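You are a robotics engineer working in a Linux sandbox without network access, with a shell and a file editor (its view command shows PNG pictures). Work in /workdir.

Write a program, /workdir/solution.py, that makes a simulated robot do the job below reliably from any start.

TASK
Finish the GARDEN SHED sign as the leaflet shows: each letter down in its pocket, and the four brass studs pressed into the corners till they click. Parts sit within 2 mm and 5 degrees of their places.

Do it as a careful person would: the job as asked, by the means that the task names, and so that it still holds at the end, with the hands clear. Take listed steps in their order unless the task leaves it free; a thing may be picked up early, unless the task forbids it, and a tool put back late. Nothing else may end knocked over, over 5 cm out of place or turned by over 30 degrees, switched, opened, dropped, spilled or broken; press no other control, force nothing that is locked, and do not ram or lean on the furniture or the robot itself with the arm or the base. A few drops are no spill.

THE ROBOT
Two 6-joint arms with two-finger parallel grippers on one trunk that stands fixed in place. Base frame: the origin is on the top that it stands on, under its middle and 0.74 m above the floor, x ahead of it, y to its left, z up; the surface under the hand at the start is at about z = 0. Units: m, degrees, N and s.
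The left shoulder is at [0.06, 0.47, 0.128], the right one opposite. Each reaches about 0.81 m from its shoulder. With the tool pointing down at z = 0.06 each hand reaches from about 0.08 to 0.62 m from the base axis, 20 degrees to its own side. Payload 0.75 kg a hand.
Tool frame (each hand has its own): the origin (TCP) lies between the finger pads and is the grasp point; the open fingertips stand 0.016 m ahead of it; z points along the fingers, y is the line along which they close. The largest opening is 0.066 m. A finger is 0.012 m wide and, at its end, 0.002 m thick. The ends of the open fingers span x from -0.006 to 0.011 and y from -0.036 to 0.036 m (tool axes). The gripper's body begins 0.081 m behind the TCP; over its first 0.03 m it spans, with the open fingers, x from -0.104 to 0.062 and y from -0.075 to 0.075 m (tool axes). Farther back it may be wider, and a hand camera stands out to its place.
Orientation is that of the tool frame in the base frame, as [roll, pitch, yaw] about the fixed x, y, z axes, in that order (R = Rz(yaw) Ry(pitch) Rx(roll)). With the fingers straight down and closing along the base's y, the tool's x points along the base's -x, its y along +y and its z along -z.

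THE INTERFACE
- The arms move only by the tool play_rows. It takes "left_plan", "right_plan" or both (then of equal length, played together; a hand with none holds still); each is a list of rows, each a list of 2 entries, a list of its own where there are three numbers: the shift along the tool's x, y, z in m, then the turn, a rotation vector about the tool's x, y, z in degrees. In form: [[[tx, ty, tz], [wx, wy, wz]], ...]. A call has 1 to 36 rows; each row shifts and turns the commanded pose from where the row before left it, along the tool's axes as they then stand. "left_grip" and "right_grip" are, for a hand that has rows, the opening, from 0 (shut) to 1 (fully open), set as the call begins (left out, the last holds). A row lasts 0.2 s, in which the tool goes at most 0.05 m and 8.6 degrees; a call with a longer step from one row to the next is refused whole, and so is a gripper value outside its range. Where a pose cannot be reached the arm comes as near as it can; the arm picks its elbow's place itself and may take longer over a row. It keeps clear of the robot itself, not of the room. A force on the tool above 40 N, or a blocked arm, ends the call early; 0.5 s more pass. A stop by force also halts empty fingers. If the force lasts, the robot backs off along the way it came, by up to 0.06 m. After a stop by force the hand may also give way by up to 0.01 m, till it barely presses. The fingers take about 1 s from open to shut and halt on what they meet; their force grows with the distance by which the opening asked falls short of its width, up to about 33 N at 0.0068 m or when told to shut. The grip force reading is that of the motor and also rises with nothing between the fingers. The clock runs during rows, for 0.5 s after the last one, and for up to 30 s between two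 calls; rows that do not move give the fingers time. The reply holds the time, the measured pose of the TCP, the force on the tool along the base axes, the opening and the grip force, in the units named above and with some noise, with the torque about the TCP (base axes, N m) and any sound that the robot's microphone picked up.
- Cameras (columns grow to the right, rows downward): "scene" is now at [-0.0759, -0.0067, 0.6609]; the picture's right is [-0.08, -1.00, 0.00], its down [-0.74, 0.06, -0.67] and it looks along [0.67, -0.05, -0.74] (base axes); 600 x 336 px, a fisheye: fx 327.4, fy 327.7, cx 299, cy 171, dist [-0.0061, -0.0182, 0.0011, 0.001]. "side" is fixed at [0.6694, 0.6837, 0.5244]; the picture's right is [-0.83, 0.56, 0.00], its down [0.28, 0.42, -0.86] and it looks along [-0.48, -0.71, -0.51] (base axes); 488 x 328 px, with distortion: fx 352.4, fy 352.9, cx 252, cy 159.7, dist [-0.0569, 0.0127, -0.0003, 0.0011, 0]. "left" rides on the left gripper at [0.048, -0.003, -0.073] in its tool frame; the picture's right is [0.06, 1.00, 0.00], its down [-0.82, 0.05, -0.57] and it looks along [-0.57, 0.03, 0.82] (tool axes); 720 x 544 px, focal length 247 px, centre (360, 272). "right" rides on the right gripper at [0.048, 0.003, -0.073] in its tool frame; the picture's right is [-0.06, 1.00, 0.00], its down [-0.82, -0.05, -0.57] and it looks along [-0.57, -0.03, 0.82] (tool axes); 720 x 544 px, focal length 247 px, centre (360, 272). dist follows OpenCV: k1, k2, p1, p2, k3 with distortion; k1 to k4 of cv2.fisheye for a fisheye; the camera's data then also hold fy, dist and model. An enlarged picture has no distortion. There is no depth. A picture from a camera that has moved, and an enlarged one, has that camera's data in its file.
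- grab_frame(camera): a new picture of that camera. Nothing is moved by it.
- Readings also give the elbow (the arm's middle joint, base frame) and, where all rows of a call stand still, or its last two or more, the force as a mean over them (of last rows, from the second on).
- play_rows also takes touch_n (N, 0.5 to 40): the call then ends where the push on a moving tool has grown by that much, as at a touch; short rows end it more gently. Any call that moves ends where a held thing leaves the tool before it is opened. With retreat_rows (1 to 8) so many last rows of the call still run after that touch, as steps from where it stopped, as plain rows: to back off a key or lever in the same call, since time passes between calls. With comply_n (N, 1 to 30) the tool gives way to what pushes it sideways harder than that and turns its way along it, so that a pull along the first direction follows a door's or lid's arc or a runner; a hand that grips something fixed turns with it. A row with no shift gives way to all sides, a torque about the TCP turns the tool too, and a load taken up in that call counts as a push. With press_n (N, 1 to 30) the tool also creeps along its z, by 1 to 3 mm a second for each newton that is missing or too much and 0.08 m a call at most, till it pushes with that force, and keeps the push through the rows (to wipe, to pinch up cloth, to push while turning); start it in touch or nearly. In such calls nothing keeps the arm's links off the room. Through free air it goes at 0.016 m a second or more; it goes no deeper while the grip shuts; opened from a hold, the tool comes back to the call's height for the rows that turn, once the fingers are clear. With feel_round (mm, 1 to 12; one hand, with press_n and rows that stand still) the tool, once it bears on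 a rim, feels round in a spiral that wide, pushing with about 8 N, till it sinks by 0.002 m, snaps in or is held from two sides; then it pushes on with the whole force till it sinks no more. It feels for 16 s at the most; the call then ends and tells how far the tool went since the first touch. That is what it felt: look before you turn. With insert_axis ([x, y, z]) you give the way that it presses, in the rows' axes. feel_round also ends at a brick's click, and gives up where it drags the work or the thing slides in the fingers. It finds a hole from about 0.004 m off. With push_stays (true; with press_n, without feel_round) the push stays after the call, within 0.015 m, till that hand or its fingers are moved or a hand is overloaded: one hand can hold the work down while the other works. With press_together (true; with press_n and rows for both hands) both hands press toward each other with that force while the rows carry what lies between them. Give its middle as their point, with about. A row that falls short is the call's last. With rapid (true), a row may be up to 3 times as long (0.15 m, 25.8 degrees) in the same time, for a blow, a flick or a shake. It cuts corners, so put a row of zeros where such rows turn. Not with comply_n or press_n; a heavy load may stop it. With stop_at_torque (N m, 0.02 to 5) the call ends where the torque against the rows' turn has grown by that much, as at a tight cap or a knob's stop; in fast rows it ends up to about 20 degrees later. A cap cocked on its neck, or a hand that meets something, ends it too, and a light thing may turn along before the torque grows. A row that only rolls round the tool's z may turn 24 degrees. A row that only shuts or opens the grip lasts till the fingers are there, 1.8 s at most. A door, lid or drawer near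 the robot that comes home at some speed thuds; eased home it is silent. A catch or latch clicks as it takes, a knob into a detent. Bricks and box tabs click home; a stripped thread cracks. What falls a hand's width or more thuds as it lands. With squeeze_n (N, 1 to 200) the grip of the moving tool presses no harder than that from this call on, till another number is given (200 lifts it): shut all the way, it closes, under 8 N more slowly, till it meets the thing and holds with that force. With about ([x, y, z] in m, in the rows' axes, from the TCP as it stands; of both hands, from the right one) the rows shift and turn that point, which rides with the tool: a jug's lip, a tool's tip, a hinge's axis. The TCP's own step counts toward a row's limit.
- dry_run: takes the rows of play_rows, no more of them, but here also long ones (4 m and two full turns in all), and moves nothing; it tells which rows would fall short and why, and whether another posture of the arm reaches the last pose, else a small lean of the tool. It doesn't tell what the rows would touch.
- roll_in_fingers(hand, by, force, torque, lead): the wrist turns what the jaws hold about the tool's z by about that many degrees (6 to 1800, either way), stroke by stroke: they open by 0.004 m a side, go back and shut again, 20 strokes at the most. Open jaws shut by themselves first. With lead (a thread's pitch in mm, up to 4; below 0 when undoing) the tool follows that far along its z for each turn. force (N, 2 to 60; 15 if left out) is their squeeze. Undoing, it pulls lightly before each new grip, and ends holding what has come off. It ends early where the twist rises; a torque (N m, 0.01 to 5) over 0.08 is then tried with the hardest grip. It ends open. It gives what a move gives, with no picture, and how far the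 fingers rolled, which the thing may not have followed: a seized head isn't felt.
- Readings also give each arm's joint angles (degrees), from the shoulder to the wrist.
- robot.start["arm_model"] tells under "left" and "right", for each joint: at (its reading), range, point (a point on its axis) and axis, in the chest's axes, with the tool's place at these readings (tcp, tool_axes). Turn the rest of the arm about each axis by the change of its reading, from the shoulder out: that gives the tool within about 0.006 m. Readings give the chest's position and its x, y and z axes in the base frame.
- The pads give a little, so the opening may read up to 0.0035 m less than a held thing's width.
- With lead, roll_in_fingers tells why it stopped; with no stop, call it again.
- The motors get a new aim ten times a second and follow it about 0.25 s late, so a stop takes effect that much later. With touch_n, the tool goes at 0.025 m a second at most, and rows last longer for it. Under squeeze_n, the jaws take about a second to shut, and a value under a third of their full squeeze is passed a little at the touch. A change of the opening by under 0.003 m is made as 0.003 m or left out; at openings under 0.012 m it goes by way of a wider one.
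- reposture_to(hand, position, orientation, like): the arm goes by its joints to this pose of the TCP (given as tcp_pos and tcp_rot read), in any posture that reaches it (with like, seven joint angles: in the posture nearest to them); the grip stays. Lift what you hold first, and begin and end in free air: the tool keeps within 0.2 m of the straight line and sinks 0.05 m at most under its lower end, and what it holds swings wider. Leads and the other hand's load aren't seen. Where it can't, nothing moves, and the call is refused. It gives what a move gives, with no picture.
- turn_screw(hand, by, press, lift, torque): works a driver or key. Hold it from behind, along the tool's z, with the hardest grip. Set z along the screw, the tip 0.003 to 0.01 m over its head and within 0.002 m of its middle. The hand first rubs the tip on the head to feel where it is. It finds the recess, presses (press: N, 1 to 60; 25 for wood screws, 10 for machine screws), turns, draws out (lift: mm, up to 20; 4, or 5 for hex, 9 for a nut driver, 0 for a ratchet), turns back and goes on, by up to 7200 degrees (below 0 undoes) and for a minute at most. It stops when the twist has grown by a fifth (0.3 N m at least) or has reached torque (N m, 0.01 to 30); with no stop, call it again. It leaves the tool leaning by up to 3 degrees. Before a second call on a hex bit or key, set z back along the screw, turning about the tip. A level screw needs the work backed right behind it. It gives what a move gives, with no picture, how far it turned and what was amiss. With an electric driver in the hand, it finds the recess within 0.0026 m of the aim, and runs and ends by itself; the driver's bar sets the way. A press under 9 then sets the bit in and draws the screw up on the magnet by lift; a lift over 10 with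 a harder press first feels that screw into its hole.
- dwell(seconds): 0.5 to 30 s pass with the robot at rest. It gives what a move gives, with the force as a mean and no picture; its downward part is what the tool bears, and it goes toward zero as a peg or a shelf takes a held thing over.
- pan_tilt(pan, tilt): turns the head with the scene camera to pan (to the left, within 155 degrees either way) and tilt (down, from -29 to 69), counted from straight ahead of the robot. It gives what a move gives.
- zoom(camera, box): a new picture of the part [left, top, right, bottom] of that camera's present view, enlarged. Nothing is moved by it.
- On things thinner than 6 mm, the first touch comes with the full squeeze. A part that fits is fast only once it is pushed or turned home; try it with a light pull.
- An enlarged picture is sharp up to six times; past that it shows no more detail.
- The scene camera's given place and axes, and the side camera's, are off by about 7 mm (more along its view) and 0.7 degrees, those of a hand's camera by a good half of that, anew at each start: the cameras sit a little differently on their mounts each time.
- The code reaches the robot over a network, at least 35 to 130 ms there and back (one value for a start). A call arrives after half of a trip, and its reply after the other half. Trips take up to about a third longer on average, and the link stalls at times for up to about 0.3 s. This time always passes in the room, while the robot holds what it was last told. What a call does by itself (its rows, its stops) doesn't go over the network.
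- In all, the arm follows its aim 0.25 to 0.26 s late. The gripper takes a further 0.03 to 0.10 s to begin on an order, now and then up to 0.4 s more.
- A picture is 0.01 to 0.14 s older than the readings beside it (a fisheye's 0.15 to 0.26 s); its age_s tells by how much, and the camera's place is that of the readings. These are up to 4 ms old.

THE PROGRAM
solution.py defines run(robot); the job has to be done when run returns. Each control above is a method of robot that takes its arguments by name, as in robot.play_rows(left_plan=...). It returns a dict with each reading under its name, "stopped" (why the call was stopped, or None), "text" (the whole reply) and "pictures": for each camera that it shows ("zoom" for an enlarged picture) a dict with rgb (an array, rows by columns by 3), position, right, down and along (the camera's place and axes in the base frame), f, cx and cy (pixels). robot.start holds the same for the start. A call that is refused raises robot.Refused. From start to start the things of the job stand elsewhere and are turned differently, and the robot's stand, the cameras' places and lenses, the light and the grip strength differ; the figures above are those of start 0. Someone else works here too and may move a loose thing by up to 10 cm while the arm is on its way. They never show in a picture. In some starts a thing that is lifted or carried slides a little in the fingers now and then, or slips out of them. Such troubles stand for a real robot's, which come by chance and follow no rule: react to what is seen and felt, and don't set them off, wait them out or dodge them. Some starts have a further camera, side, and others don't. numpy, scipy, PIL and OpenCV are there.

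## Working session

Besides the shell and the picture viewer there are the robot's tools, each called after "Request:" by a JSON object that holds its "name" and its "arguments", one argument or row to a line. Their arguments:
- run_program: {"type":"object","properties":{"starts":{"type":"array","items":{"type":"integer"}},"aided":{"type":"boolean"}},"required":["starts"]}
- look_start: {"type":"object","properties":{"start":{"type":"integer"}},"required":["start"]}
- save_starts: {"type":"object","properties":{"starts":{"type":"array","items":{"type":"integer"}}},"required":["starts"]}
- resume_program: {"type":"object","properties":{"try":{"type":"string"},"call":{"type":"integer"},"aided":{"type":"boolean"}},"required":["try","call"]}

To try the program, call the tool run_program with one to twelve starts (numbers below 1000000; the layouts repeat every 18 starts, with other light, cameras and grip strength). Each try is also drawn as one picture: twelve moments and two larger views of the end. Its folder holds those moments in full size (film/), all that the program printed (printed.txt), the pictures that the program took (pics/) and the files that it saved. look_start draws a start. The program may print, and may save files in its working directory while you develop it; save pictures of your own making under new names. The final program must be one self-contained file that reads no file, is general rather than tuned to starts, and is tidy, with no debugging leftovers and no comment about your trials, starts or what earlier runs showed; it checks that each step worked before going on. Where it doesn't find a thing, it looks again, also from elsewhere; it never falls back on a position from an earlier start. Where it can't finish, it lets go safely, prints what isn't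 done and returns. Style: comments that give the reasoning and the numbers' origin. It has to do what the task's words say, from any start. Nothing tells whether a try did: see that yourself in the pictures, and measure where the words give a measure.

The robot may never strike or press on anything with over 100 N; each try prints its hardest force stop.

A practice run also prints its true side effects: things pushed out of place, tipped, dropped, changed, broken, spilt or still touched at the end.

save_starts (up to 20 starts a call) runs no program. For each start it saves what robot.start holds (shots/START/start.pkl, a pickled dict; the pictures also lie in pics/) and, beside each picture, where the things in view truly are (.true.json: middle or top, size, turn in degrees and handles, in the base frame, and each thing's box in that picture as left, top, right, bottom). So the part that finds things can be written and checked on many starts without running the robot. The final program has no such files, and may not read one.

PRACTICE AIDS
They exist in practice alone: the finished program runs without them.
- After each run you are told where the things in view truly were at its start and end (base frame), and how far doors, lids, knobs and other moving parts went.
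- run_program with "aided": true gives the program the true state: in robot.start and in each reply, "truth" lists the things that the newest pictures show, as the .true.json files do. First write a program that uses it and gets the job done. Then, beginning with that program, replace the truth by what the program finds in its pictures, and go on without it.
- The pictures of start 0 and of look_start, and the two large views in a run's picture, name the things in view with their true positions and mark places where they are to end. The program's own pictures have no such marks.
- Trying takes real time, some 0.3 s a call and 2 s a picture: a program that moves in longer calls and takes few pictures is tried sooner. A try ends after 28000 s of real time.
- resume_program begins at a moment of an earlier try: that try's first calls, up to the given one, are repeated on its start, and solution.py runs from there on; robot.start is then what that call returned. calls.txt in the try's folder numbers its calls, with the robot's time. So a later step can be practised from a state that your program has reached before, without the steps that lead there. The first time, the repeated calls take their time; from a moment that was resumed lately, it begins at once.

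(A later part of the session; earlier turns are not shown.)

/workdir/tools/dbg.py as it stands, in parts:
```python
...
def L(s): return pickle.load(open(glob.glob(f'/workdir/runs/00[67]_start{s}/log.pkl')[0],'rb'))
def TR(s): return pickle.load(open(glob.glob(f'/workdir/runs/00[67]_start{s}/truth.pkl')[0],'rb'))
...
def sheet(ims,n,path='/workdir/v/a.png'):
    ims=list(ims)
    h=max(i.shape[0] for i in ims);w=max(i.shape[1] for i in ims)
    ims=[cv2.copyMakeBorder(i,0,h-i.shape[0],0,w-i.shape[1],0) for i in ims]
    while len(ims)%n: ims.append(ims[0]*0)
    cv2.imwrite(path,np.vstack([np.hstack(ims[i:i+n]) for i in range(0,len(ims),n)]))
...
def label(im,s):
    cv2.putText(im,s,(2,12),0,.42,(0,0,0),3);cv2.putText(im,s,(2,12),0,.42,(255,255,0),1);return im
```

```bash
cd /workdir && cat tools/x4.py && ls runs/006_start18 runs/006_start18/pics | head -40 && du -sh runs && df -h . && ls shots | head -30
```

```text
def run(robot):
    try: trial(robot)
    except Trouble as e: print(e)
    finally: dump()
def trial(robot):
    A,TH,PL=setup(robot,['right']);a=A['right'];P=[(PLAQUE,np.eye(4))]
    L=[(SHAPES['stud'],np.eye(4))];held=None
    def axis(T): return f'{T[:3,3]} tilt {tilt_of(T):.1f} az {heading(T[:3,2]):.0f}'
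    def pick(T,G,w=30):
        nonlocal held
        a.move(shift(z=90)@T@G,opening=w)
        a.move(T@G@shift(z=-30),speed=100)
        v=a.look(T[:3,3],25);f=Fit([v],L,T,[5,5,1.5,1,1,10],1,a.fingers(),start=slide(v,L,T,8,a.fingers(),.7)[0]);keep('pre',v,T=f.pose,name='stud',B=(a.tool,a.opening))
        print('stud',gap(T,f.pose)[:3],round(f.score,2));T=shift(*f.pose[:3,3]-T[:3,3])@T
        a.move(T@G@shift(z=-10),speed=60)
        a.move(T@G,speed=30);print('err',gap(T@G,a.tool))
        a.grip(0);print('shut',gap(T@G,a.tool)[:3],brief(a))
        held=inv(a.tool)@T;see('shut')
        a.move(shift(z=15)@a.tool,speed=30,free=False);print('pulled',brief(a))
        a.move(shift(z=40)@a.tool,speed=100);see('lift')
    def see(tag,hole=None):
        nonlocal held,PL
        v=a.look(carry(a.tool@held,[0,0,0]),25);B=a.fingers();T=a.tool@held
        f=Fit([v],L,T,[2,2,2,5,5,5],1,B);new=inv(a.tool)@f.pose
        s=f'{tag}: held {gap(held,new)} sc {f.score:.2f}';held=new
        keep(tag,v,T=f.pose,name='stud',B=(a.tool,a.opening))
        if hole is not None:
            v2=a.look();g=Fit([v2,v],P,PL,[2,2,2,.5,.5,.5],2,B+[(SHAPES['stud'],f.pose)]);PL=g.pose
            s+=f' pl {g.score:.2f} peg {carry(inv(PL@hole)@f.pose,[0,0,-10.5])} tilt {tilt_of(f.pose):.1f}'
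        print(s)
    def grasp(T,yaw,tl,depth=2):
        c=T[:3,3]
        return inv(T)@shift(*c)@turn(Z,yaw)@DOWN@turn(Y,tl)@shift(-TIP_X,0,-TIP_Z+depth)
    def insert(hole):
        R=a.tool@held;R=aligned(R[:3,2],[0,0,1])@frame(R[:3,:3],(0,0,0))
        goal=lambda z: shift(*carry(PL@hole,[0,0,10.5+z]))@aligned((R@inv(held0)@held)[:3,2],[0,0,1])@R@inv(held0)
        held0=held
        rel=lambda: carry(inv(PL@hole)@a.tool@held,[0,0,-10.5])
        a.move(goal(45));a.move(goal(18),speed=80);see('hover',hole)
        a.move(goal(8),speed=40);a.move(goal(3),speed=25);print(' at3',rel())
        for z in (-3,-6,-9,-13,-18):
            a.move(goal(z),speed=15,free=False);print(' down',z,rel(),brief(a))
            if 'click' in a.reply['text']: break
        see('down',hole)
        a.grip(28);see('open',hole);T=a.tool@held
        a.move(shift(z=40)@a.tool,speed=60);v=a.look(T[:3,3],25);keep('end',v,T=T,name='stud',B=(a.tool,a.opening))
        return T
    hole=min(HOLES,key=lambda h:abs(length(carry(PL@h,[0,0,0])-a.shoulder)-480))
    if START in(37,38):
        t=[t for t in TH if 'stud' in t['name'] and t['centre'][1]<0 and t['centre'][2]>.015][0]
        T=shift(*np.array(t['centre'])*1000+[0,0,1.2])
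        pick(T,grasp(T,0,0 if START==37 else -22));T=insert(hole)
        if START==37:
            a.grip(0,rows=2);c=T[:3,3]
            at=lambda z: shift(*c+[0,0,8+z])@DOWN@shift(-TIP_X,0,-TIP_Z)
            a.move(at(12),speed=60)
            for z in (4,-2,-5,-8,-11):
                a.move(at(z),speed=15,free=z>0);print(' press',z,gap(at(0),a.tool)[:3],brief(a))
            a.move(at(40));a.grip(30);v=a.look(T[:3,3],25);keep('end',v,T=T,name='stud',B=(a.tool,a.opening))
    else:
        t=[t for t in TH if 'stud' in t['name'] and t['centre'][1]<0 and t['tilt']>170][0]
        T=shift(*np.array(t['centre'])*1000+[0,0,-1.2])@turn(Y,180)
        az=heading(T[:3,3]-a.shoulder)
        pick(T,grasp(T,az+180,-35,2))
        spot=np.array([190,-190,0.]);az=heading(spot-a.shoulder)+180
        def put(tl):
            R=turn(Z,az)@DOWN@turn(Y,tl);S=R@held;low=carry(frame(S[:3,:3],(0,0,0)),SHAPES['stud'].corners)[:,2].min()
            at=lambda z: shift(*spot-S[:3,3]+[0,0,z-low])@R
            a.move(at(60));a.move(at(10),speed=80);a.move(at(4),speed=30);print(' put',gap(at(0),a.tool)[:3]);a.move(at(-1),speed=20,free=False);print(' put',gap(at(0),a.tool)[:3],axis(a.tool@held),brief(a))
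            see('put');T=a.tool@held;a.grip(28);v=a.look(T[:3,3],25);keep('rel',v,T=T,name='stud',B=(a.tool,a.opening))
            a.move(a.tool@shift(z=-40),speed=60);r=robot.grab_frame(camera='right');keep('end',a.look(T[:3,3],25),T=T,name='stud',B=(a.tool,a.opening))
            t=min([t for t in things(r) if 'stud' in t['name']],key=lambda t:length(np.array(t['centre'])*1000-spot));print('  truly',t['centre'],t['tilt'],t['yaw'],brief(a))
            return shift(*T[:2,3],9.5)@turn(Z,heading(T[:3,2]))@turn(Y,t['tilt'])
        T=put(35)
        pick(T,grasp(T,az,-22,2));T=put(22)
        pick(T,grasp(T,az,-24,2));insert(hole)
runs/006_start18:
calls.txt
film
film.png
log.pkl
pics
printed.txt
solution.py
truth.pkl

runs/006_start18/pics:
000_left.json
000_left.png
000_right.json
000_right.png
000_scene.json
000_scene.png
000_side.json
000_side.png
005_scene.json
005_scene.png
006_zoom.json
006_zoom.png
007_zoom.json
007_zoom.png
008_zoom.json
008_zoom.png
009_zoom.json
009_zoom.png
010_zoom.json
010_zoom.png
011_zoom.json
011_zoom.png
013_left.json
013_left.png
016_left.json
016_left.png
018_zoom.json
018_zoom.png
020_zoom.json
1.1G	runs
Filesystem      Size  Used Avail Use% Mounted on
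/dev/vda        252G  2.6G   79G   4% /
0
1
10
11
12
13
14
15
16
17
2
3
4
5
6
7
8
9
```

View /workdir/start0/pics/000_scene.png

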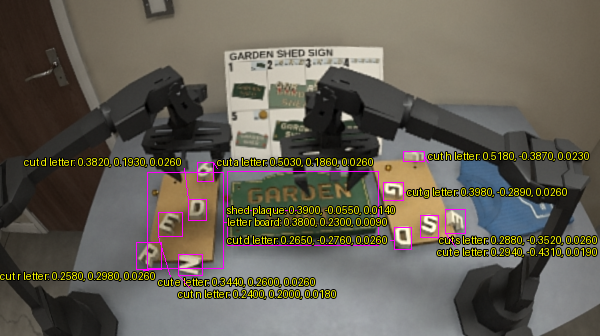

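```bash
cd /workdir && cat > tools/t.py <<'EOF'
from dbg import *
lg=L(18)
for e in lg: print({k:(v if not hasattr(v,'shape') and not isinstance(v,dict) else (getattr(v,'shape',None) or list(v)[:14])) for k,v in e.items()} if isinstance(e,dict) else type(e))
tr=TR(18)
print(type(tr)); 
for t in (tr if isinstance(tr,list) else tr['things']): print(t)
EOF
python tools/t.py | cut -c1-420; cat runs/006_start18/solution.py | head -80
```

```text
{'tag': 'scene', 'cam': 'scene', 'pic': ['position', 'right', 'down', 'along', 'f', 'cx', 'cy', 'fy', 'dist', 'model', 'age_s', 'rgb'], 'truth': [{'name': 'shed plaque', 'centre': [0.39, -0.055, 0.014], 'size': [0.336, 0.188, 0.027], 'yaw': -90.0, 'tilt': 0, 'foot_top_z': [0.0, 0.027]}, {'name': 'cut g letter', 'centre': [0.398, -0.289, 0.026], 'size': [0.034, 0.046, 0.018], 'yaw': 163.0, 'tilt': 0, 'foot_top_z': [0.
{'tag': 'scene', 'cam': 'scene', 'pic': ['position', 'right', 'down', 'along', 'f', 'cx', 'cy', 'age_s', 'rgb'], 'truth': [{'name': 'shed plaque', 'centre': [0.39, -0.055, 0.014], 'size': [0.336, 0.188, 0.027], 'yaw': -90.0, 'tilt': 0, 'foot_top_z': [0.0, 0.027]}, {'name': 'cut g letter', 'centre': [0.398, -0.289, 0.026], 'size': [0.034, 0.046, 0.018], 'yaw': 163.0, 'tilt': 0, 'foot_top_z': [0.017, 0.035]}, {'name': 
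{'tag': 'scene', 'cam': 'scene', 'pic': ['position', 'right', 'down', 'along', 'f', 'cx', 'cy', 'age_s', 'rgb'], 'truth': [{'name': 'shed plaque', 'centre': [0.39, -0.055, 0.014], 'size': [0.336, 0.188, 0.027], 'yaw': -90.0, 'tilt': 0, 'foot_top_z': [0.0, 0.027]}, {'name': 'cut g letter', 'centre': [0.398, -0.289, 0.026], 'size': [0.034, 0.046, 0.018], 'yaw': 163.0, 'tilt': 0, 'foot_top_z': [0.017, 0.035]}, {'name': 
{'tag': 'scene', 'cam': 'scene', 'pic': ['position', 'right', 'down', 'along', 'f', 'cx', 'cy', 'age_s', 'rgb'], 'truth': [{'name': 'shed plaque', 'centre': [0.39, -0.055, 0.014], 'size': [0.336, 0.188, 0.027], 'yaw': -90.0, 'tilt': 0, 'foot_top_z': [0.0, 0.027]}, {'name': 'cut g letter', 'centre': [0.398, -0.289, 0.026], 'size': [0.034, 0.046, 0.018], 'yaw': 163.0, 'tilt': 0, 'foot_top_z': [0.017, 0.035]}, {'name': 
{'tag': 'scene', 'cam': 'scene', 'pic': ['position', 'right', 'down', 'along', 'f', 'cx', 'cy', 'age_s', 'rgb'], 'truth': [{'name': 'shed plaque', 'centre': [0.39, -0.055, 0.014], 'size': [0.336, 0.188, 0.027], 'yaw': -90.0, 'tilt': 0, 'foot_top_z': [0.0, 0.027]}, {'name': 'cut g letter', 'centre': [0.398, -0.289, 0.026], 'size': [0.034, 0.046, 0.018], 'yaw': 163.0, 'tilt': 0, 'foot_top_z': [0.017, 0.035]}, {'name': 
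{'tag': 'fing', 'cam': 'left', 'pic': ['position', 'right', 'down', 'along', 'f', 'cx', 'cy', 'age_s', 'rgb'], 'truth': [{'name': 'shed plaque', 'centre': [0.39, -0.055, 0.014], 'size': [0.336, 0.188, 0.027], 'yaw': -90.0, 'tilt': 0, 'foot_top_z': [0.0, 0.027]}, {'name': 'cut g letter', 'centre': [0.398, -0.289, 0.026], 'size': [0.034, 0.046, 0.018], 'yaw': 163.0, 'tilt': 0, 'foot_top_z': [0.017, 0.035]}, {'name': 'c
{'tag': 'fing', 'cam': 'right', 'pic': ['position', 'right', 'down', 'along', 'f', 'cx', 'cy', 'age_s', 'rgb'], 'truth': [{'name': 'shed plaque', 'centre': [0.39, -0.055, 0.014], 'size': [0.336, 0.188, 0.027], 'yaw': -90.0, 'tilt': 0, 'foot_top_z': [0.0, 0.027]}, {'name': 'cut g letter', 'centre': [0.398, -0.289, 0.026], 'size': [0.034, 0.046, 0.018], 'yaw': 163.0, 'tilt': 0, 'foot_top_z': [0.017, 0.035]}, {'name': '
{'tag': 'board', 'cam': 'left', 'pic': ['position', 'right', 'down', 'along', 'f', 'cx', 'cy', 'age_s', 'rgb'], 'truth': [{'name': 'shed plaque', 'centre': [0.39, -0.055, 0.014], 'size': [0.336, 0.188, 0.027], 'yaw': -90.0, 'tilt': 0, 'foot_top_z': [0.0, 0.027]}, {'name': 'cut g letter', 'centre': [0.398, -0.289, 0.026], 'size': [0.034, 0.046, 0.018], 'yaw': 163.0, 'tilt': 0, 'foot_top_z': [0.017, 0.035]}, {'name': '
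{'tag': 'board', 'cam': 'left', 'pic': ['position', 'right', 'down', 'along', 'f', 'cx', 'cy', 'age_s', 'rgb'], 'truth': [{'name': 'shed plaque', 'centre': [0.39, -0.055, 0.014], 'size': [0.336, 0.188, 0.027], 'yaw': -90.0, 'tilt': 0, 'foot_top_z': [0.0, 0.027]}, {'name': 'cut g letter', 'centre': [0.398, -0.289, 0.026], 'size': [0.034, 0.046, 0.018], 'yaw': 163.0, 'tilt': 0, 'foot_top_z': [0.017, 0.035]}, {'name': '
{'tag': ['name', 'centre', 'size', 'yaw', 'tilt', 'foot_top_z'], 'cam': 'left', 'pic': ['position', 'right', 'down', 'along', 'f', 'cx', 'cy', 'age_s', 'rgb'], 'truth': [{'name': 'shed plaque', 'centre': [0.39, -0.055, 0.014], 'size': [0.336, 0.188, 0.027], 'yaw': -90.0, 'tilt': 0, 'foot_top_z': [0.0, 0.027]}, {'name': 'cut g letter', 'centre': [0.398, -0.289, 0.026], 'size': [0.034, 0.046, 0.018], 'yaw': 163.0, 'til
{'tag': ['name', 'centre', 'size', 'yaw', 'tilt', 'foot_top_z'], 'cam': 'left', 'pic': ['position', 'right', 'down', 'along', 'f', 'cx', 'cy', 'age_s', 'rgb'], 'truth': [{'name': 'shed plaque', 'centre': [0.39, -0.055, 0.014], 'size': [0.336, 0.188, 0.027], 'yaw': -90.0, 'tilt': 0, 'foot_top_z': [0.0, 0.027]}, {'name': 'cut g letter', 'centre': [0.398, -0.289, 0.026], 'size': [0.034, 0.046, 0.018], 'yaw': 163.0, 'til
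{'tag': ['name', 'centre', 'size', 'yaw', 'tilt', 'foot_top_z'], 'cam': 'left', 'pic': ['position', 'right', 'down', 'along', 'f', 'cx', 'cy', 'age_s', 'rgb'], 'truth': [{'name': 'shed plaque', 'centre': [0.39, -0.055, 0.014], 'size': [0.336, 0.188, 0.027], 'yaw': -90.0, 'tilt': 0, 'foot_top_z': [0.0, 0.027]}, {'name': 'cut g letter', 'centre': [0.398, -0.289, 0.026], 'size': [0.034, 0.046, 0.018], 'yaw': 163.0, 'til
{'tag': 'board', 'cam': 'right', 'pic': ['position', 'right', 'down', 'along', 'f', 'cx', 'cy', 'age_s', 'rgb'], 'truth': [{'name': 'shed plaque', 'centre': [0.39, -0.055, 0.014], 'size': [0.336, 0.188, 0.027], 'yaw': -90.0, 'tilt': 0, 'foot_top_z': [0.0, 0.027]}, {'name': 'cut g letter', 'centre': [0.398, -0.289, 0.026], 'size': [0.034, 0.046, 0.018], 'yaw': 163.0, 'tilt': 0, 'foot_top_z': [0.017, 0.035]}, {'name': 
{'tag': 'board', 'cam': 'right', 'pic': ['position', 'right', 'down', 'along', 'f', 'cx', 'cy', 'age_s', 'rgb'], 'truth': [{'name': 'shed plaque', 'centre': [0.39, -0.055, 0.014], 'size': [0.336, 0.188, 0.027], 'yaw': -90.0, 'tilt': 0, 'foot_top_z': [0.0, 0.027]}, {'name': 'cut g letter', 'centre': [0.398, -0.289, 0.026], 'size': [0.034, 0.046, 0.018], 'yaw': 163.0, 'tilt': 0, 'foot_top_z': [0.017, 0.035]}, {'name': 
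{'tag': ['name', 'centre', 'size', 'yaw', 'tilt', 'foot_top_z'], 'cam': 'right', 'pic': ['position', 'right', 'down', 'along', 'f', 'cx', 'cy', 'age_s', 'rgb'], 'truth': [{'name': 'shed plaque', 'centre': [0.39, -0.055, 0.014], 'size': [0.336, 0.188, 0.027], 'yaw': -90.0, 'tilt': 0, 'foot_top_z': [0.0, 0.027]}, {'name': 'cut g letter', 'centre': [0.398, -0.289, 0.026], 'size': [0.034, 0.046, 0.018], 'yaw': 163.0, 'ti
{'tag': ['name', 'centre', 'size', 'yaw', 'tilt', 'foot_top_z'], 'cam': 'right', 'pic': ['position', 'right', 'down', 'along', 'f', 'cx', 'cy', 'age_s', 'rgb'], 'truth': [{'name': 'shed plaque', 'centre': [0.39, -0.055, 0.014], 'size': [0.336, 0.188, 0.027], 'yaw': -90.0, 'tilt': 0, 'foot_top_z': [0.0, 0.027]}, {'name': 'cut g letter', 'centre': [0.398, -0.289, 0.026], 'size': [0.034, 0.046, 0.018], 'yaw': 163.0, 'ti
{'tag': ['name', 'centre', 'size', 'yaw', 'tilt', 'foot_top_z'], 'cam': 'right', 'pic': ['position', 'right', 'down', 'along', 'f', 'cx', 'cy', 'age_s', 'rgb'], 'truth': [{'name': 'shed plaque', 'centre': [0.39, -0.055, 0.014], 'size': [0.336, 0.188, 0.027], 'yaw': -90.0, 'tilt': 0, 'foot_top_z': [0.0, 0.027]}, {'name': 'cut g letter', 'centre': [0.398, -0.289, 0.026], 'size': [0.034, 0.046, 0.018], 'yaw': 163.0, 'ti
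{'tag': ['name', 'centre', 'size', 'yaw', 'tilt', 'foot_top_z'], 'cam': 'right', 'pic': ['position', 'right', 'down', 'along', 'f', 'cx', 'cy', 'age_s', 'rgb'], 'truth': [{'name': 'shed plaque', 'centre': [0.39, -0.055, 0.014], 'size': [0.336, 0.188, 0.027], 'yaw': -90.0, 'tilt': 0, 'foot_top_z': [0.0, 0.027]}, {'name': 'cut g letter', 'centre': [0.398, -0.289, 0.026], 'size': [0.034, 0.046, 0.018], 'yaw': 163.0, 'ti
<class 'list'>
{'name': 'shed plaque', 'centre': [0.39, -0.055, 0.014], 'size': [0.336, 0.188, 0.027], 'yaw': -90.0, 'tilt': 0, 'foot_top_z': [0.0, 0.027]}
{'name': 'cut g letter', 'centre': [0.398, -0.289, 0.026], 'size': [0.034, 0.046, 0.018], 'yaw': 163.0, 'tilt': 0, 'foot_top_z': [0.017, 0.035]}
{'name': 'cut a letter', 'centre': [0.503, 0.186, 0.026], 'size': [0.034, 0.046, 0.018], 'yaw': 51.0, 'tilt': 0, 'foot_top_z': [0.017, 0.035]}
{'name': 'cut r letter', 'centre': [0.258, 0.298, 0.026], 'size': [0.034, 0.046, 0.018], 'yaw': -117.0, 'tilt': 0, 'foot_top_z': [0.017, 0.035]}
{'name': 'cut d letter', 'centre': [0.265, -0.276, 0.026], 'size': [0.034, 0.046, 0.018], 'yaw': 81.0, 'tilt': 0, 'foot_top_z': [0.017, 0.035]}
{'name': 'cut e letter', 'centre': [0.344, 0.26, 0.026], 'size': [0.034, 0.046, 0.018], 'yaw': -112.0, 'tilt': 0, 'foot_top_z': [0.017, 0.035]}
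{'name': 'cut n letter', 'centre': [0.24, 0.2, 0.018], 'size': [0.034, 0.046, 0.018], 'yaw': 166.0, 'tilt': 44, 'foot_top_z': [0.0, 0.036]}
{'name': 'cut s letter', 'centre': [0.288, -0.352, 0.026], 'size': [0.034, 0.046, 0.018], 'yaw': -121.0, 'tilt': 0, 'foot_top_z': [0.017, 0.035]}
{'name': 'cut h letter', 'centre': [0.518, -0.387, 0.023], 'size': [0.034, 0.046, 0.018], 'yaw': 116.0, 'tilt': 34, 'foot_top_z': [-0.001, 0.046]}
{'name': 'cut e letter', 'centre': [0.294, -0.431, 0.019], 'size': [0.034, 0.046, 0.018], 'yaw': 164.0, 'tilt': 31, 'foot_top_z': [0.0, 0.039]}
{'name': 'cut d letter', 'centre': [0.382, 0.193, 0.026], 'size': [0.034, 0.046, 0.018], 'yaw': -92.0, 'tilt': 0, 'foot_top_z': [0.017, 0.035]}
{'name': 'brass corner stud', 'centre': [0.425, 0.126, 0.009], 'size': [0.018, 0.018, 0.018], 'yaw': 171.0, 'tilt': 180, 'foot_top_z': [0.0, 0.019]}
{'name': 'brass corner stud', 'centre': [0.48, -0.3, 0.02], 'size': [0.018, 0.018, 0.018], 'yaw': -90.0, 'tilt': 0, 'foot_top_z': [0.011, 0.029]}
{'name': 'brass corner stud', 'centre': [0.471, -0.229, 0.009], 'size': [0.018, 0.018, 0.018], 'yaw': 28.0, 'tilt': 180, 'foot_top_z': [0.0, 0.019]}
{'name': 'blue t-shirt', 'centre': [0.36, -0.707, 0.011], 'corners': [[0.218, -0.545, 0.01], [0.223, -0.864, 0.026], [0.498, -0.866, 0.007], [0.501, -0.543, 0.013]], 'top_z': 0.033, 'own_corners': [[0.315, -0.55, 0.009], [0.407, -0.549, 0.01], [0.46, -0.652, 0.01], [0.259, -0.652, 0.01]], 'lies_open': 0.29, 'neck': [0.36, -0.524, 0.002]}
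{'name': 'spelling board', 'centre': [0.38, -0.34, 0.009], 'size': [0.16, 0.26, 0.017], 'yaw': -90.0, 'tilt': 0, 'foot_top_z': [0.0, 0.017]}
{'name': 'brass corner stud', 'centre': [0.455, 0.327, 0.009], 'size': [0.018, 0.018, 0.018], 'yaw': -179.0, 'tilt': 90, 'foot_top_z': [-0.003, 0.021]}
import numpy as np, cv2, pickle, os, time
from scipy.spatial.transform import Rotation as Rot
np.set_printoptions(precision=4,suppress=True,linewidth=200)
D=np.diag([-1.,1,-1])
def Rz(a): return Rot.from_euler('z',a,degrees=True).as_matrix()
def Ry(a): return Rot.from_euler('y',a,degrees=True).as_matrix()
def Rx(a): return Rot.from_euler('x',a,degrees=True).as_matrix()
def pose(r,h):
    return np.array(r[h+'_tcp_pos']), Rot.from_euler('xyz',r[h+'_tcp_rot'],degrees=True).as_matrix()
def rows(p0,R0,p1,R1,step=0.03,ang=8):
    rv=Rot.from_matrix(R0.T@R1).as_rotvec()
    n=int(max(1,np.ceil(np.linalg.norm(p1-p0)/step),np.ceil(np.degrees(np.linalg.norm(rv))/ang)))
    out=[];R=R0
    for i in range(n):
        out.append([list(map(float,R.T@(p1-p0)/n)),list(map(float,np.degrees(rv/n)))])
        R=R@Rot.from_rotvec(rv/n).as_matrix()
    return out
class X:
    def __init__(s,robot):
        s.robot=robot; s.r=robot.start; s.log=[]
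    def go(s,h,p,R=D,grip=None,**kw):
        p0,R0=pose(s.r,h)
        a={h+'_plan':rows(p0,R0,np.array(p,float),R)}
        if grip is not None: a[h+'_grip']=grip
        s.r=s.robot.play_rows(**a,**kw)
        for l in s.r['text'].split('\n'):
            if 'reach' in l or 'stop' in l: print(l)
        return s.r
    def pic(s,cam,box=None,tag=''):
        r=s.robot.zoom(camera=cam,box=box) if box else s.robot.grab_frame(camera=cam)
        p=r['pictures']['zoom' if box else cam]
        s.log.append(dict(tag=tag,cam=cam,pic=p,truth=r.get('truth'),read={k:v for k,v in s.r.items() if k not in('pictures','truth')}))
        return p
    def save(s):
        pickle.dump(s.log,open('log.pkl','wb'))
SH={'left':np.array([0.06,0.47,0.128]),'right':np.array([0.06,-0.47,0.128])}
def rot(ax,a):
    return Rot.from_rotvec(np.array(ax,float)*a).as_matrix()
class Kin:
    def __init__(s,model,chest):
        k=[0,1,3,4,5,6]
        s.at=np.radians(np.array(model['at'])[k]); s.pt=np.array(model['point'])[k]+chest
        s.ax=np.array(model['axis'])[k]; s.ax/=np.linalg.norm(s.ax,axis=1)[:,None]
        s.tcp=np.array(model['tcp'])+chest; s.R=Rot.from_matrix(np.array(model['tool_axes']).T).as_matrix()
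    def fk(s,q,jac=False):
        R=np.eye(3);t=np.zeros(3);A=[];P=[]
        for i in range(6):
            a=R@s.ax[i];p=R@s.pt[i]+t;A.append(a);P.append(p)
            Q=rot(a,q[i]-s.at[i]);R=Q@R;t=Q@(t-p)+p
        p=R@s.tcp+t
        if jac: return p,R@s.R,np.array([np.r_[np.cross(a,p-o),a] for a,o in zip(A,P)]).T
        return p,R@s.R
    def ik(s,p,R,q):
        q=q.copy()
        for i in range(30):
            p0,R0,J=s.fk(q,True)
            e=np.r_[p-p0,Rot.from_matrix(R@R0.T).as_rotvec()]
            if np.abs(e).max()<1e-7:break
            q+=np.linalg.solve(J,e)
        return q
class X2(X):
    def __init__(s,robot):
        X.__init__(s,robot)
        s.cmd={h:pose(s.r,h) for h in('left','right')}
    def go(s,h,p,R=D,grip=None,hold=0,**kw):
        p0,R0=s.cmd[h];p=np.array(p,float)
        rr=rows(p0,R0,p,R)+[[[0,0,0],[0,0,0]]]*hold
        a={h+'_plan':rr}
        if grip is not None: a[h+'_grip']=grip
        s.r=s.robot.play_rows(**a,**kw)
        s.cmd[h]=(p,R)
        for l in s.r['text'].split('\n'):
            if 'reach' in l or 'stop' in l: print('!!',p,l)
        return s.r
    def box(s,h,P,half):
        p,R=pose(s.r,h);c=s.robot.start['pictures'][h];p0,R0=pose(s.robot.start,h)
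        M=np.array([c['right'],c['down'],c['along']])@R0@R.T; o=p+R@R0.T@(c['position']-p0)
        v=M@(np.array(P)-o);u=c['f']*v[:2]/v[2]+[c['cx'],c['cy']];w=c['f']*half/v[2]
        return [float(max(0,u[0]-w*1.32)),float(max(0,u[1]-w)),float(min(720,u[0]+w*1.32)),float(min(544,u[1]+w))]
def fish(c,P):
```

```bash
cd /workdir && cat > tools/t.py <<'EOF'
from dbg import *
ims=[]
for s in range(18,36):
    lg=L(s)
    p=lg[1]['pic']
    im=p['rgb'][:,:,::-1].copy()
    if s==18: print([(e['pic']['rgb'].shape,e['pic']['f'],e['pic']['cx'],e['pic']['cy']) for e in lg[:5]])
    ims.append(label(im,str(s%18)))
sheet(ims[:9],3,'/workdir/v/a.png');sheet(ims[9:],3,'/workdir/v/b.png')
EOF
python tools/t.py; sed -n 80,130p runs/006_start18/solution.py
```

```text
[((336, 600, 3), 327.4, 299.0, 171.0), ((600, 600, 3), 555.4, 300.3, 296.4), ((600, 600, 3), 962.7, 668.6, 306.7), ((600, 600, 3), 1094.5, 254.1, 294.7), ((600, 600, 3), 924.2, -106.3, 307.2)]
def fish(c,P):
    v=np.array([c['right'],c['down'],c['along']])@(np.array(P)-c['position']);r=np.hypot(*v[:2]);th=np.arctan2(r,v[2]);k=c['dist']
    return np.array([c['cx'],c['cy']])+c['f']*th*(1+k[0]*th**2+k[1]*th**4)*v[:2]/r
def aim(h,P,dist,az,tilt):
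    # tool pose whose camera sees P 14 degrees off the tool axis
    R=Rz(az)@Ry(-tilt)@D
    v=np.array([-np.sin(np.radians(14)),0,np.cos(np.radians(14))])
    return np.array(P)-R@(v*dist+[0.048,0,-0.073]),R
def run(robot):
    x=X2(robot);t=time.time()
    for h,s in(('left',1),('right',-1)):
        x.go(h,[0.25,s*0.52,0.25])
    robot.pan_tilt(pan=0,tilt=56)
    c=x.pic('scene',tag='scene')
    for P,half in (([0.35,0,0],150),([0.36,0.27,0],85),([0.35,-0.03,0],85),([0.36,-0.31,0],85)):
        u=fish(c,P);x.pic('scene',[u[0]-half,max(0,u[1]-half),u[0]+half,min(336,u[1]+half)],tag='scene')
    print('t',time.time()-t)
    for h,s in(('left',1),('right',-1)):
        x.pic(h,[240,150,480,331],tag='fing')
    T=[]
    for l in x.log:
        tr=l['truth']
        for th in (tr['things'] if isinstance(tr,dict) else tr):
            th={k:v for k,v in th.items() if k!='box'}
            if th not in T:T.append(th)
    pickle.dump(T,open('truth.pkl','wb'))
    pl=[th for th in T if 'plaque' in th['name']][0]['centre']
    for h,s in(('left',1),('right',-1)):
        todo=[th for th in T if ('stud' in th['name'] or 'cut' in th['name'] and th['tilt']>0) and s*(th['centre'][1]-pl[1])>0]
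        for P in ([0.3,s*0.3,0.02],[0.45,s*0.3,0.02]):
            az=np.degrees(np.arctan2(P[1]-s*0.47,P[0]-0.06))
            x.go(h,*aim(h,P,0.27,0,0),hold=1);x.pic(h,tag='board')
        for th in todo:
            P=th['centre'];az=np.degrees(np.arctan2(P[1]-s*0.47,P[0]-0.06))
            x.go(h,*aim(h,P,0.19,az,15 if np.hypot(P[1]-s*0.47,P[0]-0.06)>0.45 else 0),hold=1)
            x.pic(h,x.box(h,P,0.05),tag=th)
        x.go(h,[0.25,s*0.52,0.25])
    x.save()
    print('t',time.time()-t)
```

View /workdir/v/a.png

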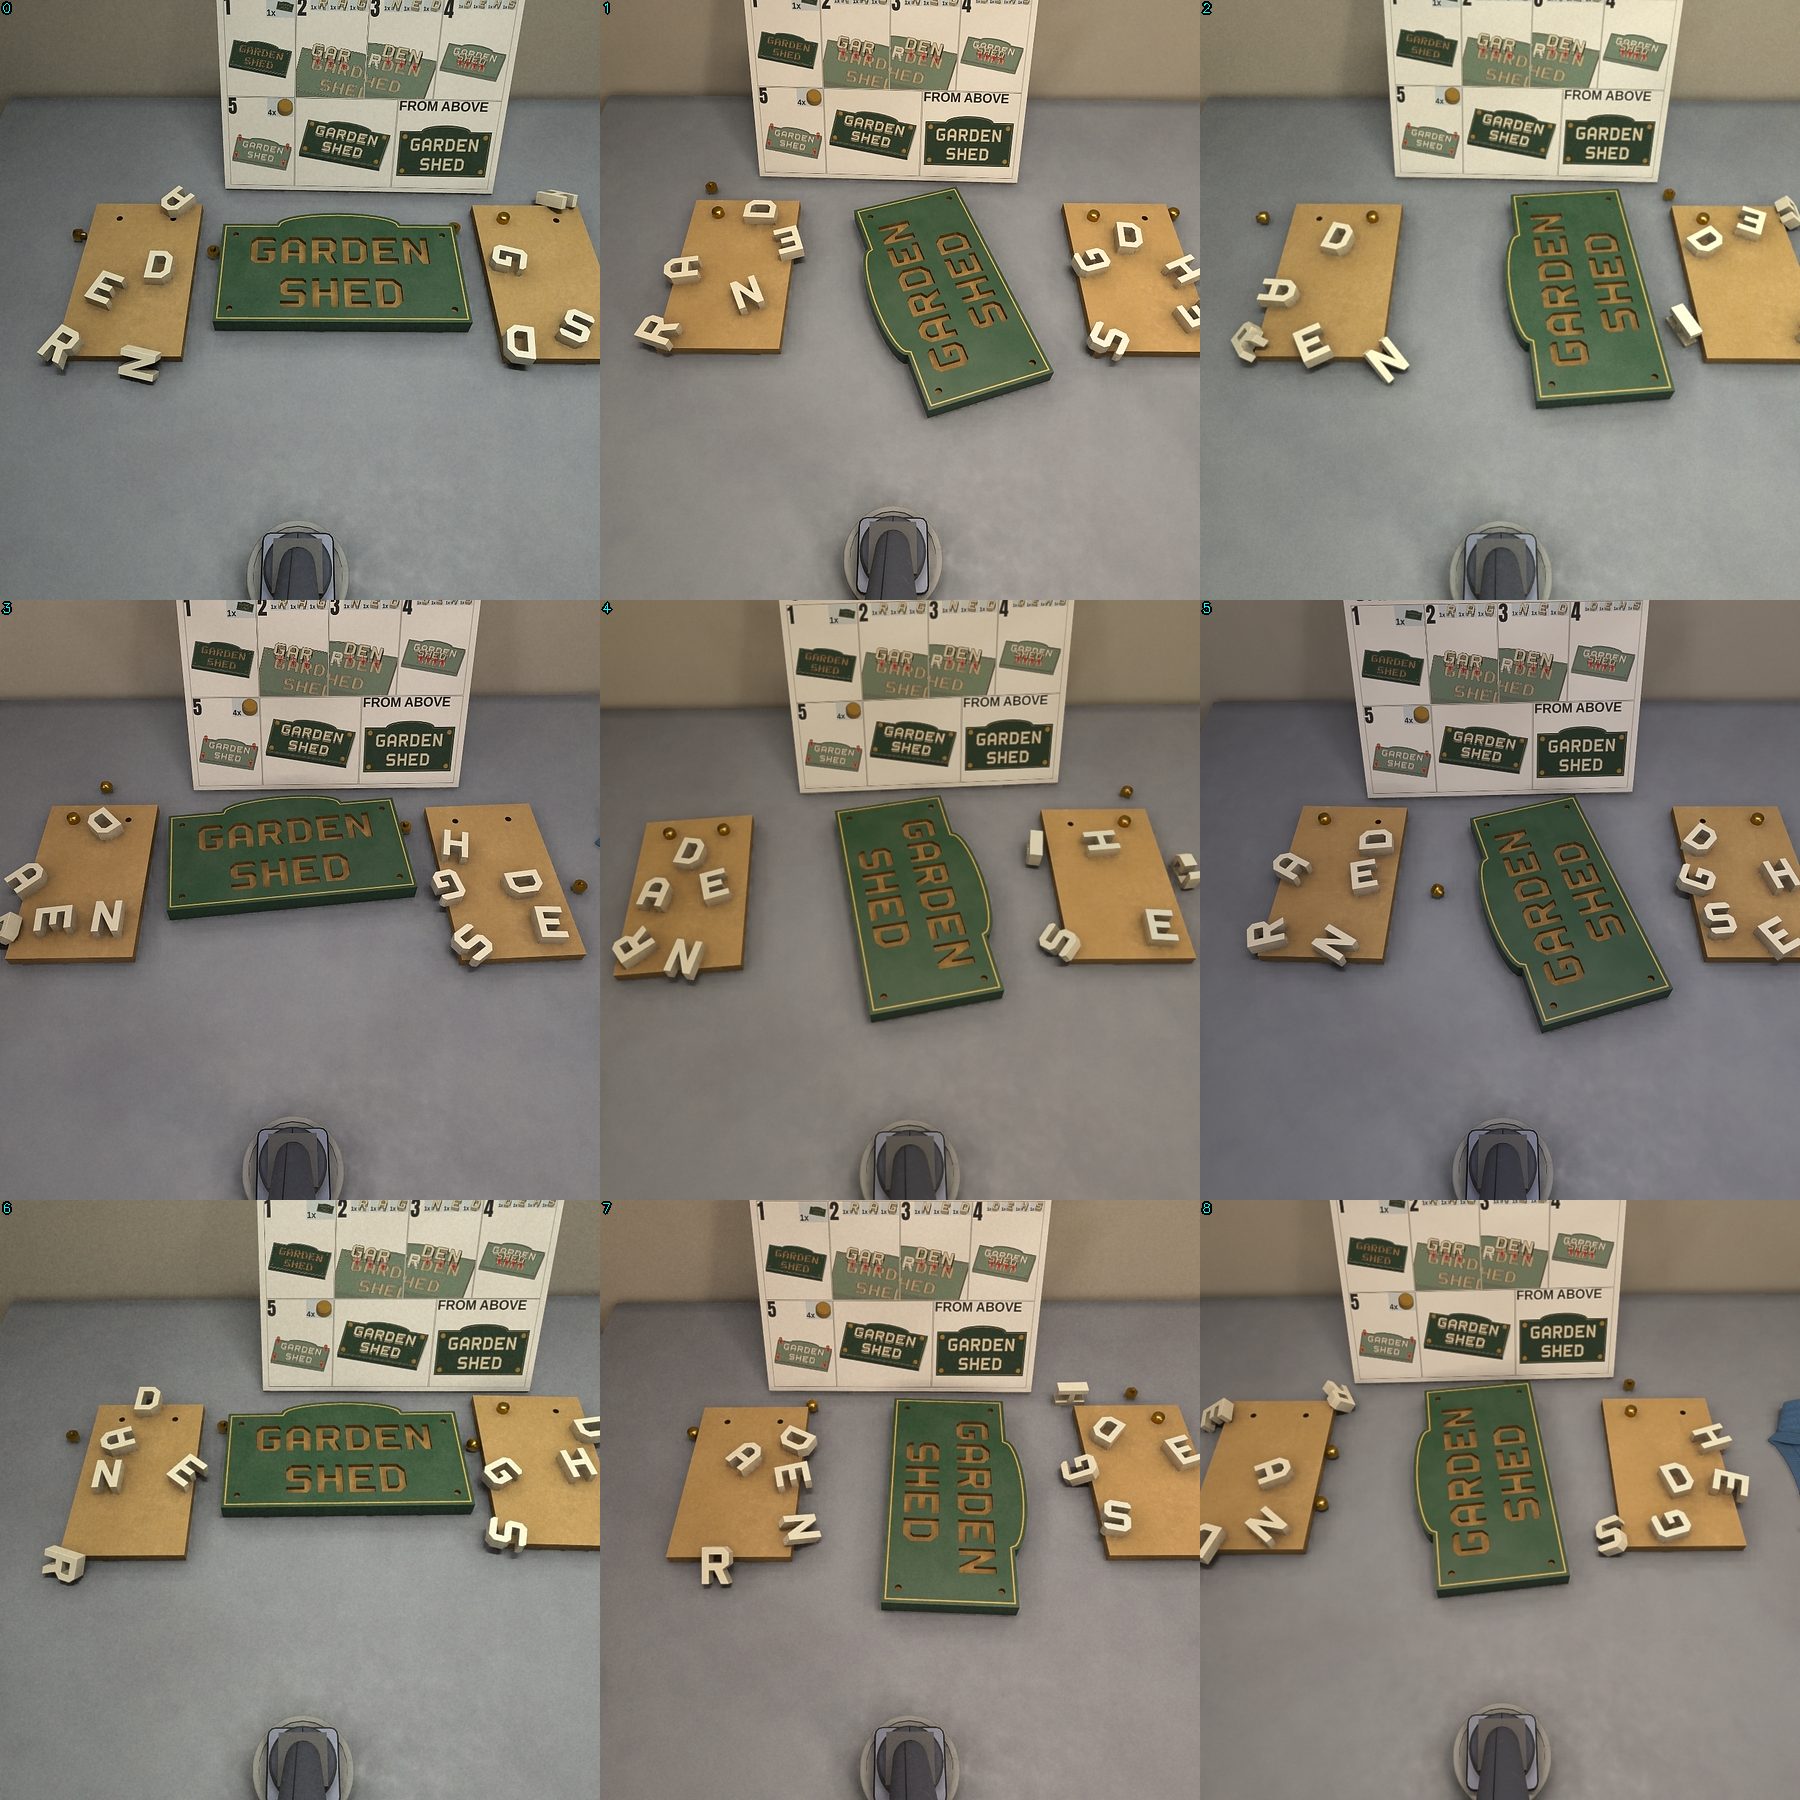

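```bash
cd /workdir && cat > tools/t.py <<'EOF'
from dbg import *
ims=[]
for s in range(27,36):
    lg=L(s)
    for k in (2,4):
        im=lg[k]['pic']['rgb'][100:520,:,::-1].copy()
        ims.append(label(cv2.resize(im,None,fx=.75,fy=.75,interpolation=cv2.INTER_AREA),str(s%18)))
sheet(ims,4,'/workdir/v/a.png')
for s in range(18,36):
    tr=TR(s);seen=set()
    print(s%18,end=': ')
    for t in tr:
        c=(np.array(t['centre'])*1000).round().astype(int)
        if 'plaque' in t['name']: print('PL',c[:2],t['yaw'],end='; ')
        if 'cut' in t['name'] and t['tilt']>0: print(t['name'][4].upper(),*c,'t',t['tilt'],end='; ')
    print('\n    ',end='')
    for t in tr:
        c=(np.array(t['centre'])*1000).round().astype(int)
        if 'stud' in t['name']: print(*c,'t',t['tilt'],end='; ')
    print()
EOF
python tools/t.py
```

```text
0: PL [390 -55] -90.0; N 240 200 18 t 44; H 518 -387 23 t 34; E 294 -431 19 t 31; 
    425 126 9 t 180; 480 -300 20 t 0; 471 -229 9 t 180; 455 327 9 t 90; 
1: PL [345 -57] 18.0; 
    480 270 20 t 0; 546 296 9 t 180; 480 -300 20 t 0; 496 -430 9 t 0; 
2: PL [ 360 -101] 5.0; G 497 -434 17 t 40; R 269 318 22 t 33; N 244 143 21 t 38; H 297 -238 17 t 90; 
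    489 359 9 t 90; 480 190 20 t 0; 480 -300 20 t 0; 542 -263 9 t 180; 
3: PL [422   4] -84.0; R 288 373 20 t 32; 
    480 320 20 t 0; 558 288 9 t 90; 467 -173 9 t 180; 355 -403 9 t 180; 
4: PL [354 -16] -169.0; G 389 -397 17 t 90; D 430 -188 17 t 90; S 273 -198 20 t 34; 
    463 353 20 t 0; 470 274 20 t 0; 556 -356 9 t 90; 480 -330 20 t 0; 
5: PL [336 -68] 17.0; 
    480 267 20 t 0; 358 90 8 t 48; 438 -478 8 t 48; 480 -380 20 t 0; 
6: PL [410 -60] -90.0; R 237 300 18 t 45; E 295 -425 22 t 32; 
    456 342 9 t 180; 472 118 9 t 180; 493 -303 20 t 0; 433 -251 8 t 48; 
7: PL [346 -69] 177.0; G 384 -246 19 t 30; R 237 241 20 t 32; N 288 141 22 t 32; H 534 -258 17 t 90; 
    464 320 9 t 0; 519 146 9 t 0; 544 -359 9 t 180; 480 -380 20 t 0; 
8: PL [361  26] 6.0; R 518 250 18 t 44; E 480 429 19 t 29; S 266 -146 17 t 39; 
    415 246 9 t 0; 325 247 9 t 0; 480 -200 20 t 0; 549 -209 9 t 180; 
9: PL [418 -61] -92.0; G 470 -432 18 t 43; 
    556 283 9 t 90; 489 117 9 t 180; 254 -251 9 t 0; 480 -380 20 t 0; 
10: PL [317  35] -98.0; 
    556 396 9 t 90; 463 460 9 t 90; 480 -200 20 t 0; 559 -181 9 t 90; 
11: PL [390 -55] -90.0; G 521 -365 20 t 35; A 277 319 22 t 33; 
    380 126 9 t 90; 541 173 9 t 180; 480 -300 20 t 0; 421 -452 9 t 180; 
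12: PL [336 -91] 173.0; G 355 -236 17 t 90; 
    487 358 9 t 90; 285 140 9 t 0; 480 -300 20 t 0; 542 -406 9 t 180; 
13: PL [390 -55] -90.0; A 357 330 17 t 90; R 474 324 18 t 44; S 521 -417 18 t 47; 
    480 270 20 t 0; 497 101 9 t 90; 400 -251 9 t 0; 519 -280 9 t 0; 
14: PL [357 -94] 171.0; S 273 -251 22 t 36; 
    549 232 9 t 180; 485 193 20 t 0; 518 -251 9 t 0; 405 -250 9 t 0; 
15: PL [309  37] -25.0; R 226 332 17 t 90; S 509 -148 18 t 46; 
    441 421 8 t 48; 542 323 9 t 180; 480 -200 20 t 0; 480 -352 9 t 180; 
16: PL [315 -83] 175.0; G 355 -236 17 t 90; A 333 322 18 t 48; R 227 250 17 t 90; 
    542 240 9 t 180; 478 102 9 t 90; 345 -475 8 t 48; 543 -425 9 t 180; 
17: PL [325 -90] -178.0; R 223 309 17 t 90; D 520 -262 19 t 30; S 237 -298 18 t 27; 
    513 141 9 t 0; 570 285 8 t 48; 451 -226 9 t 180; 480 -380 20 t 0; 
```

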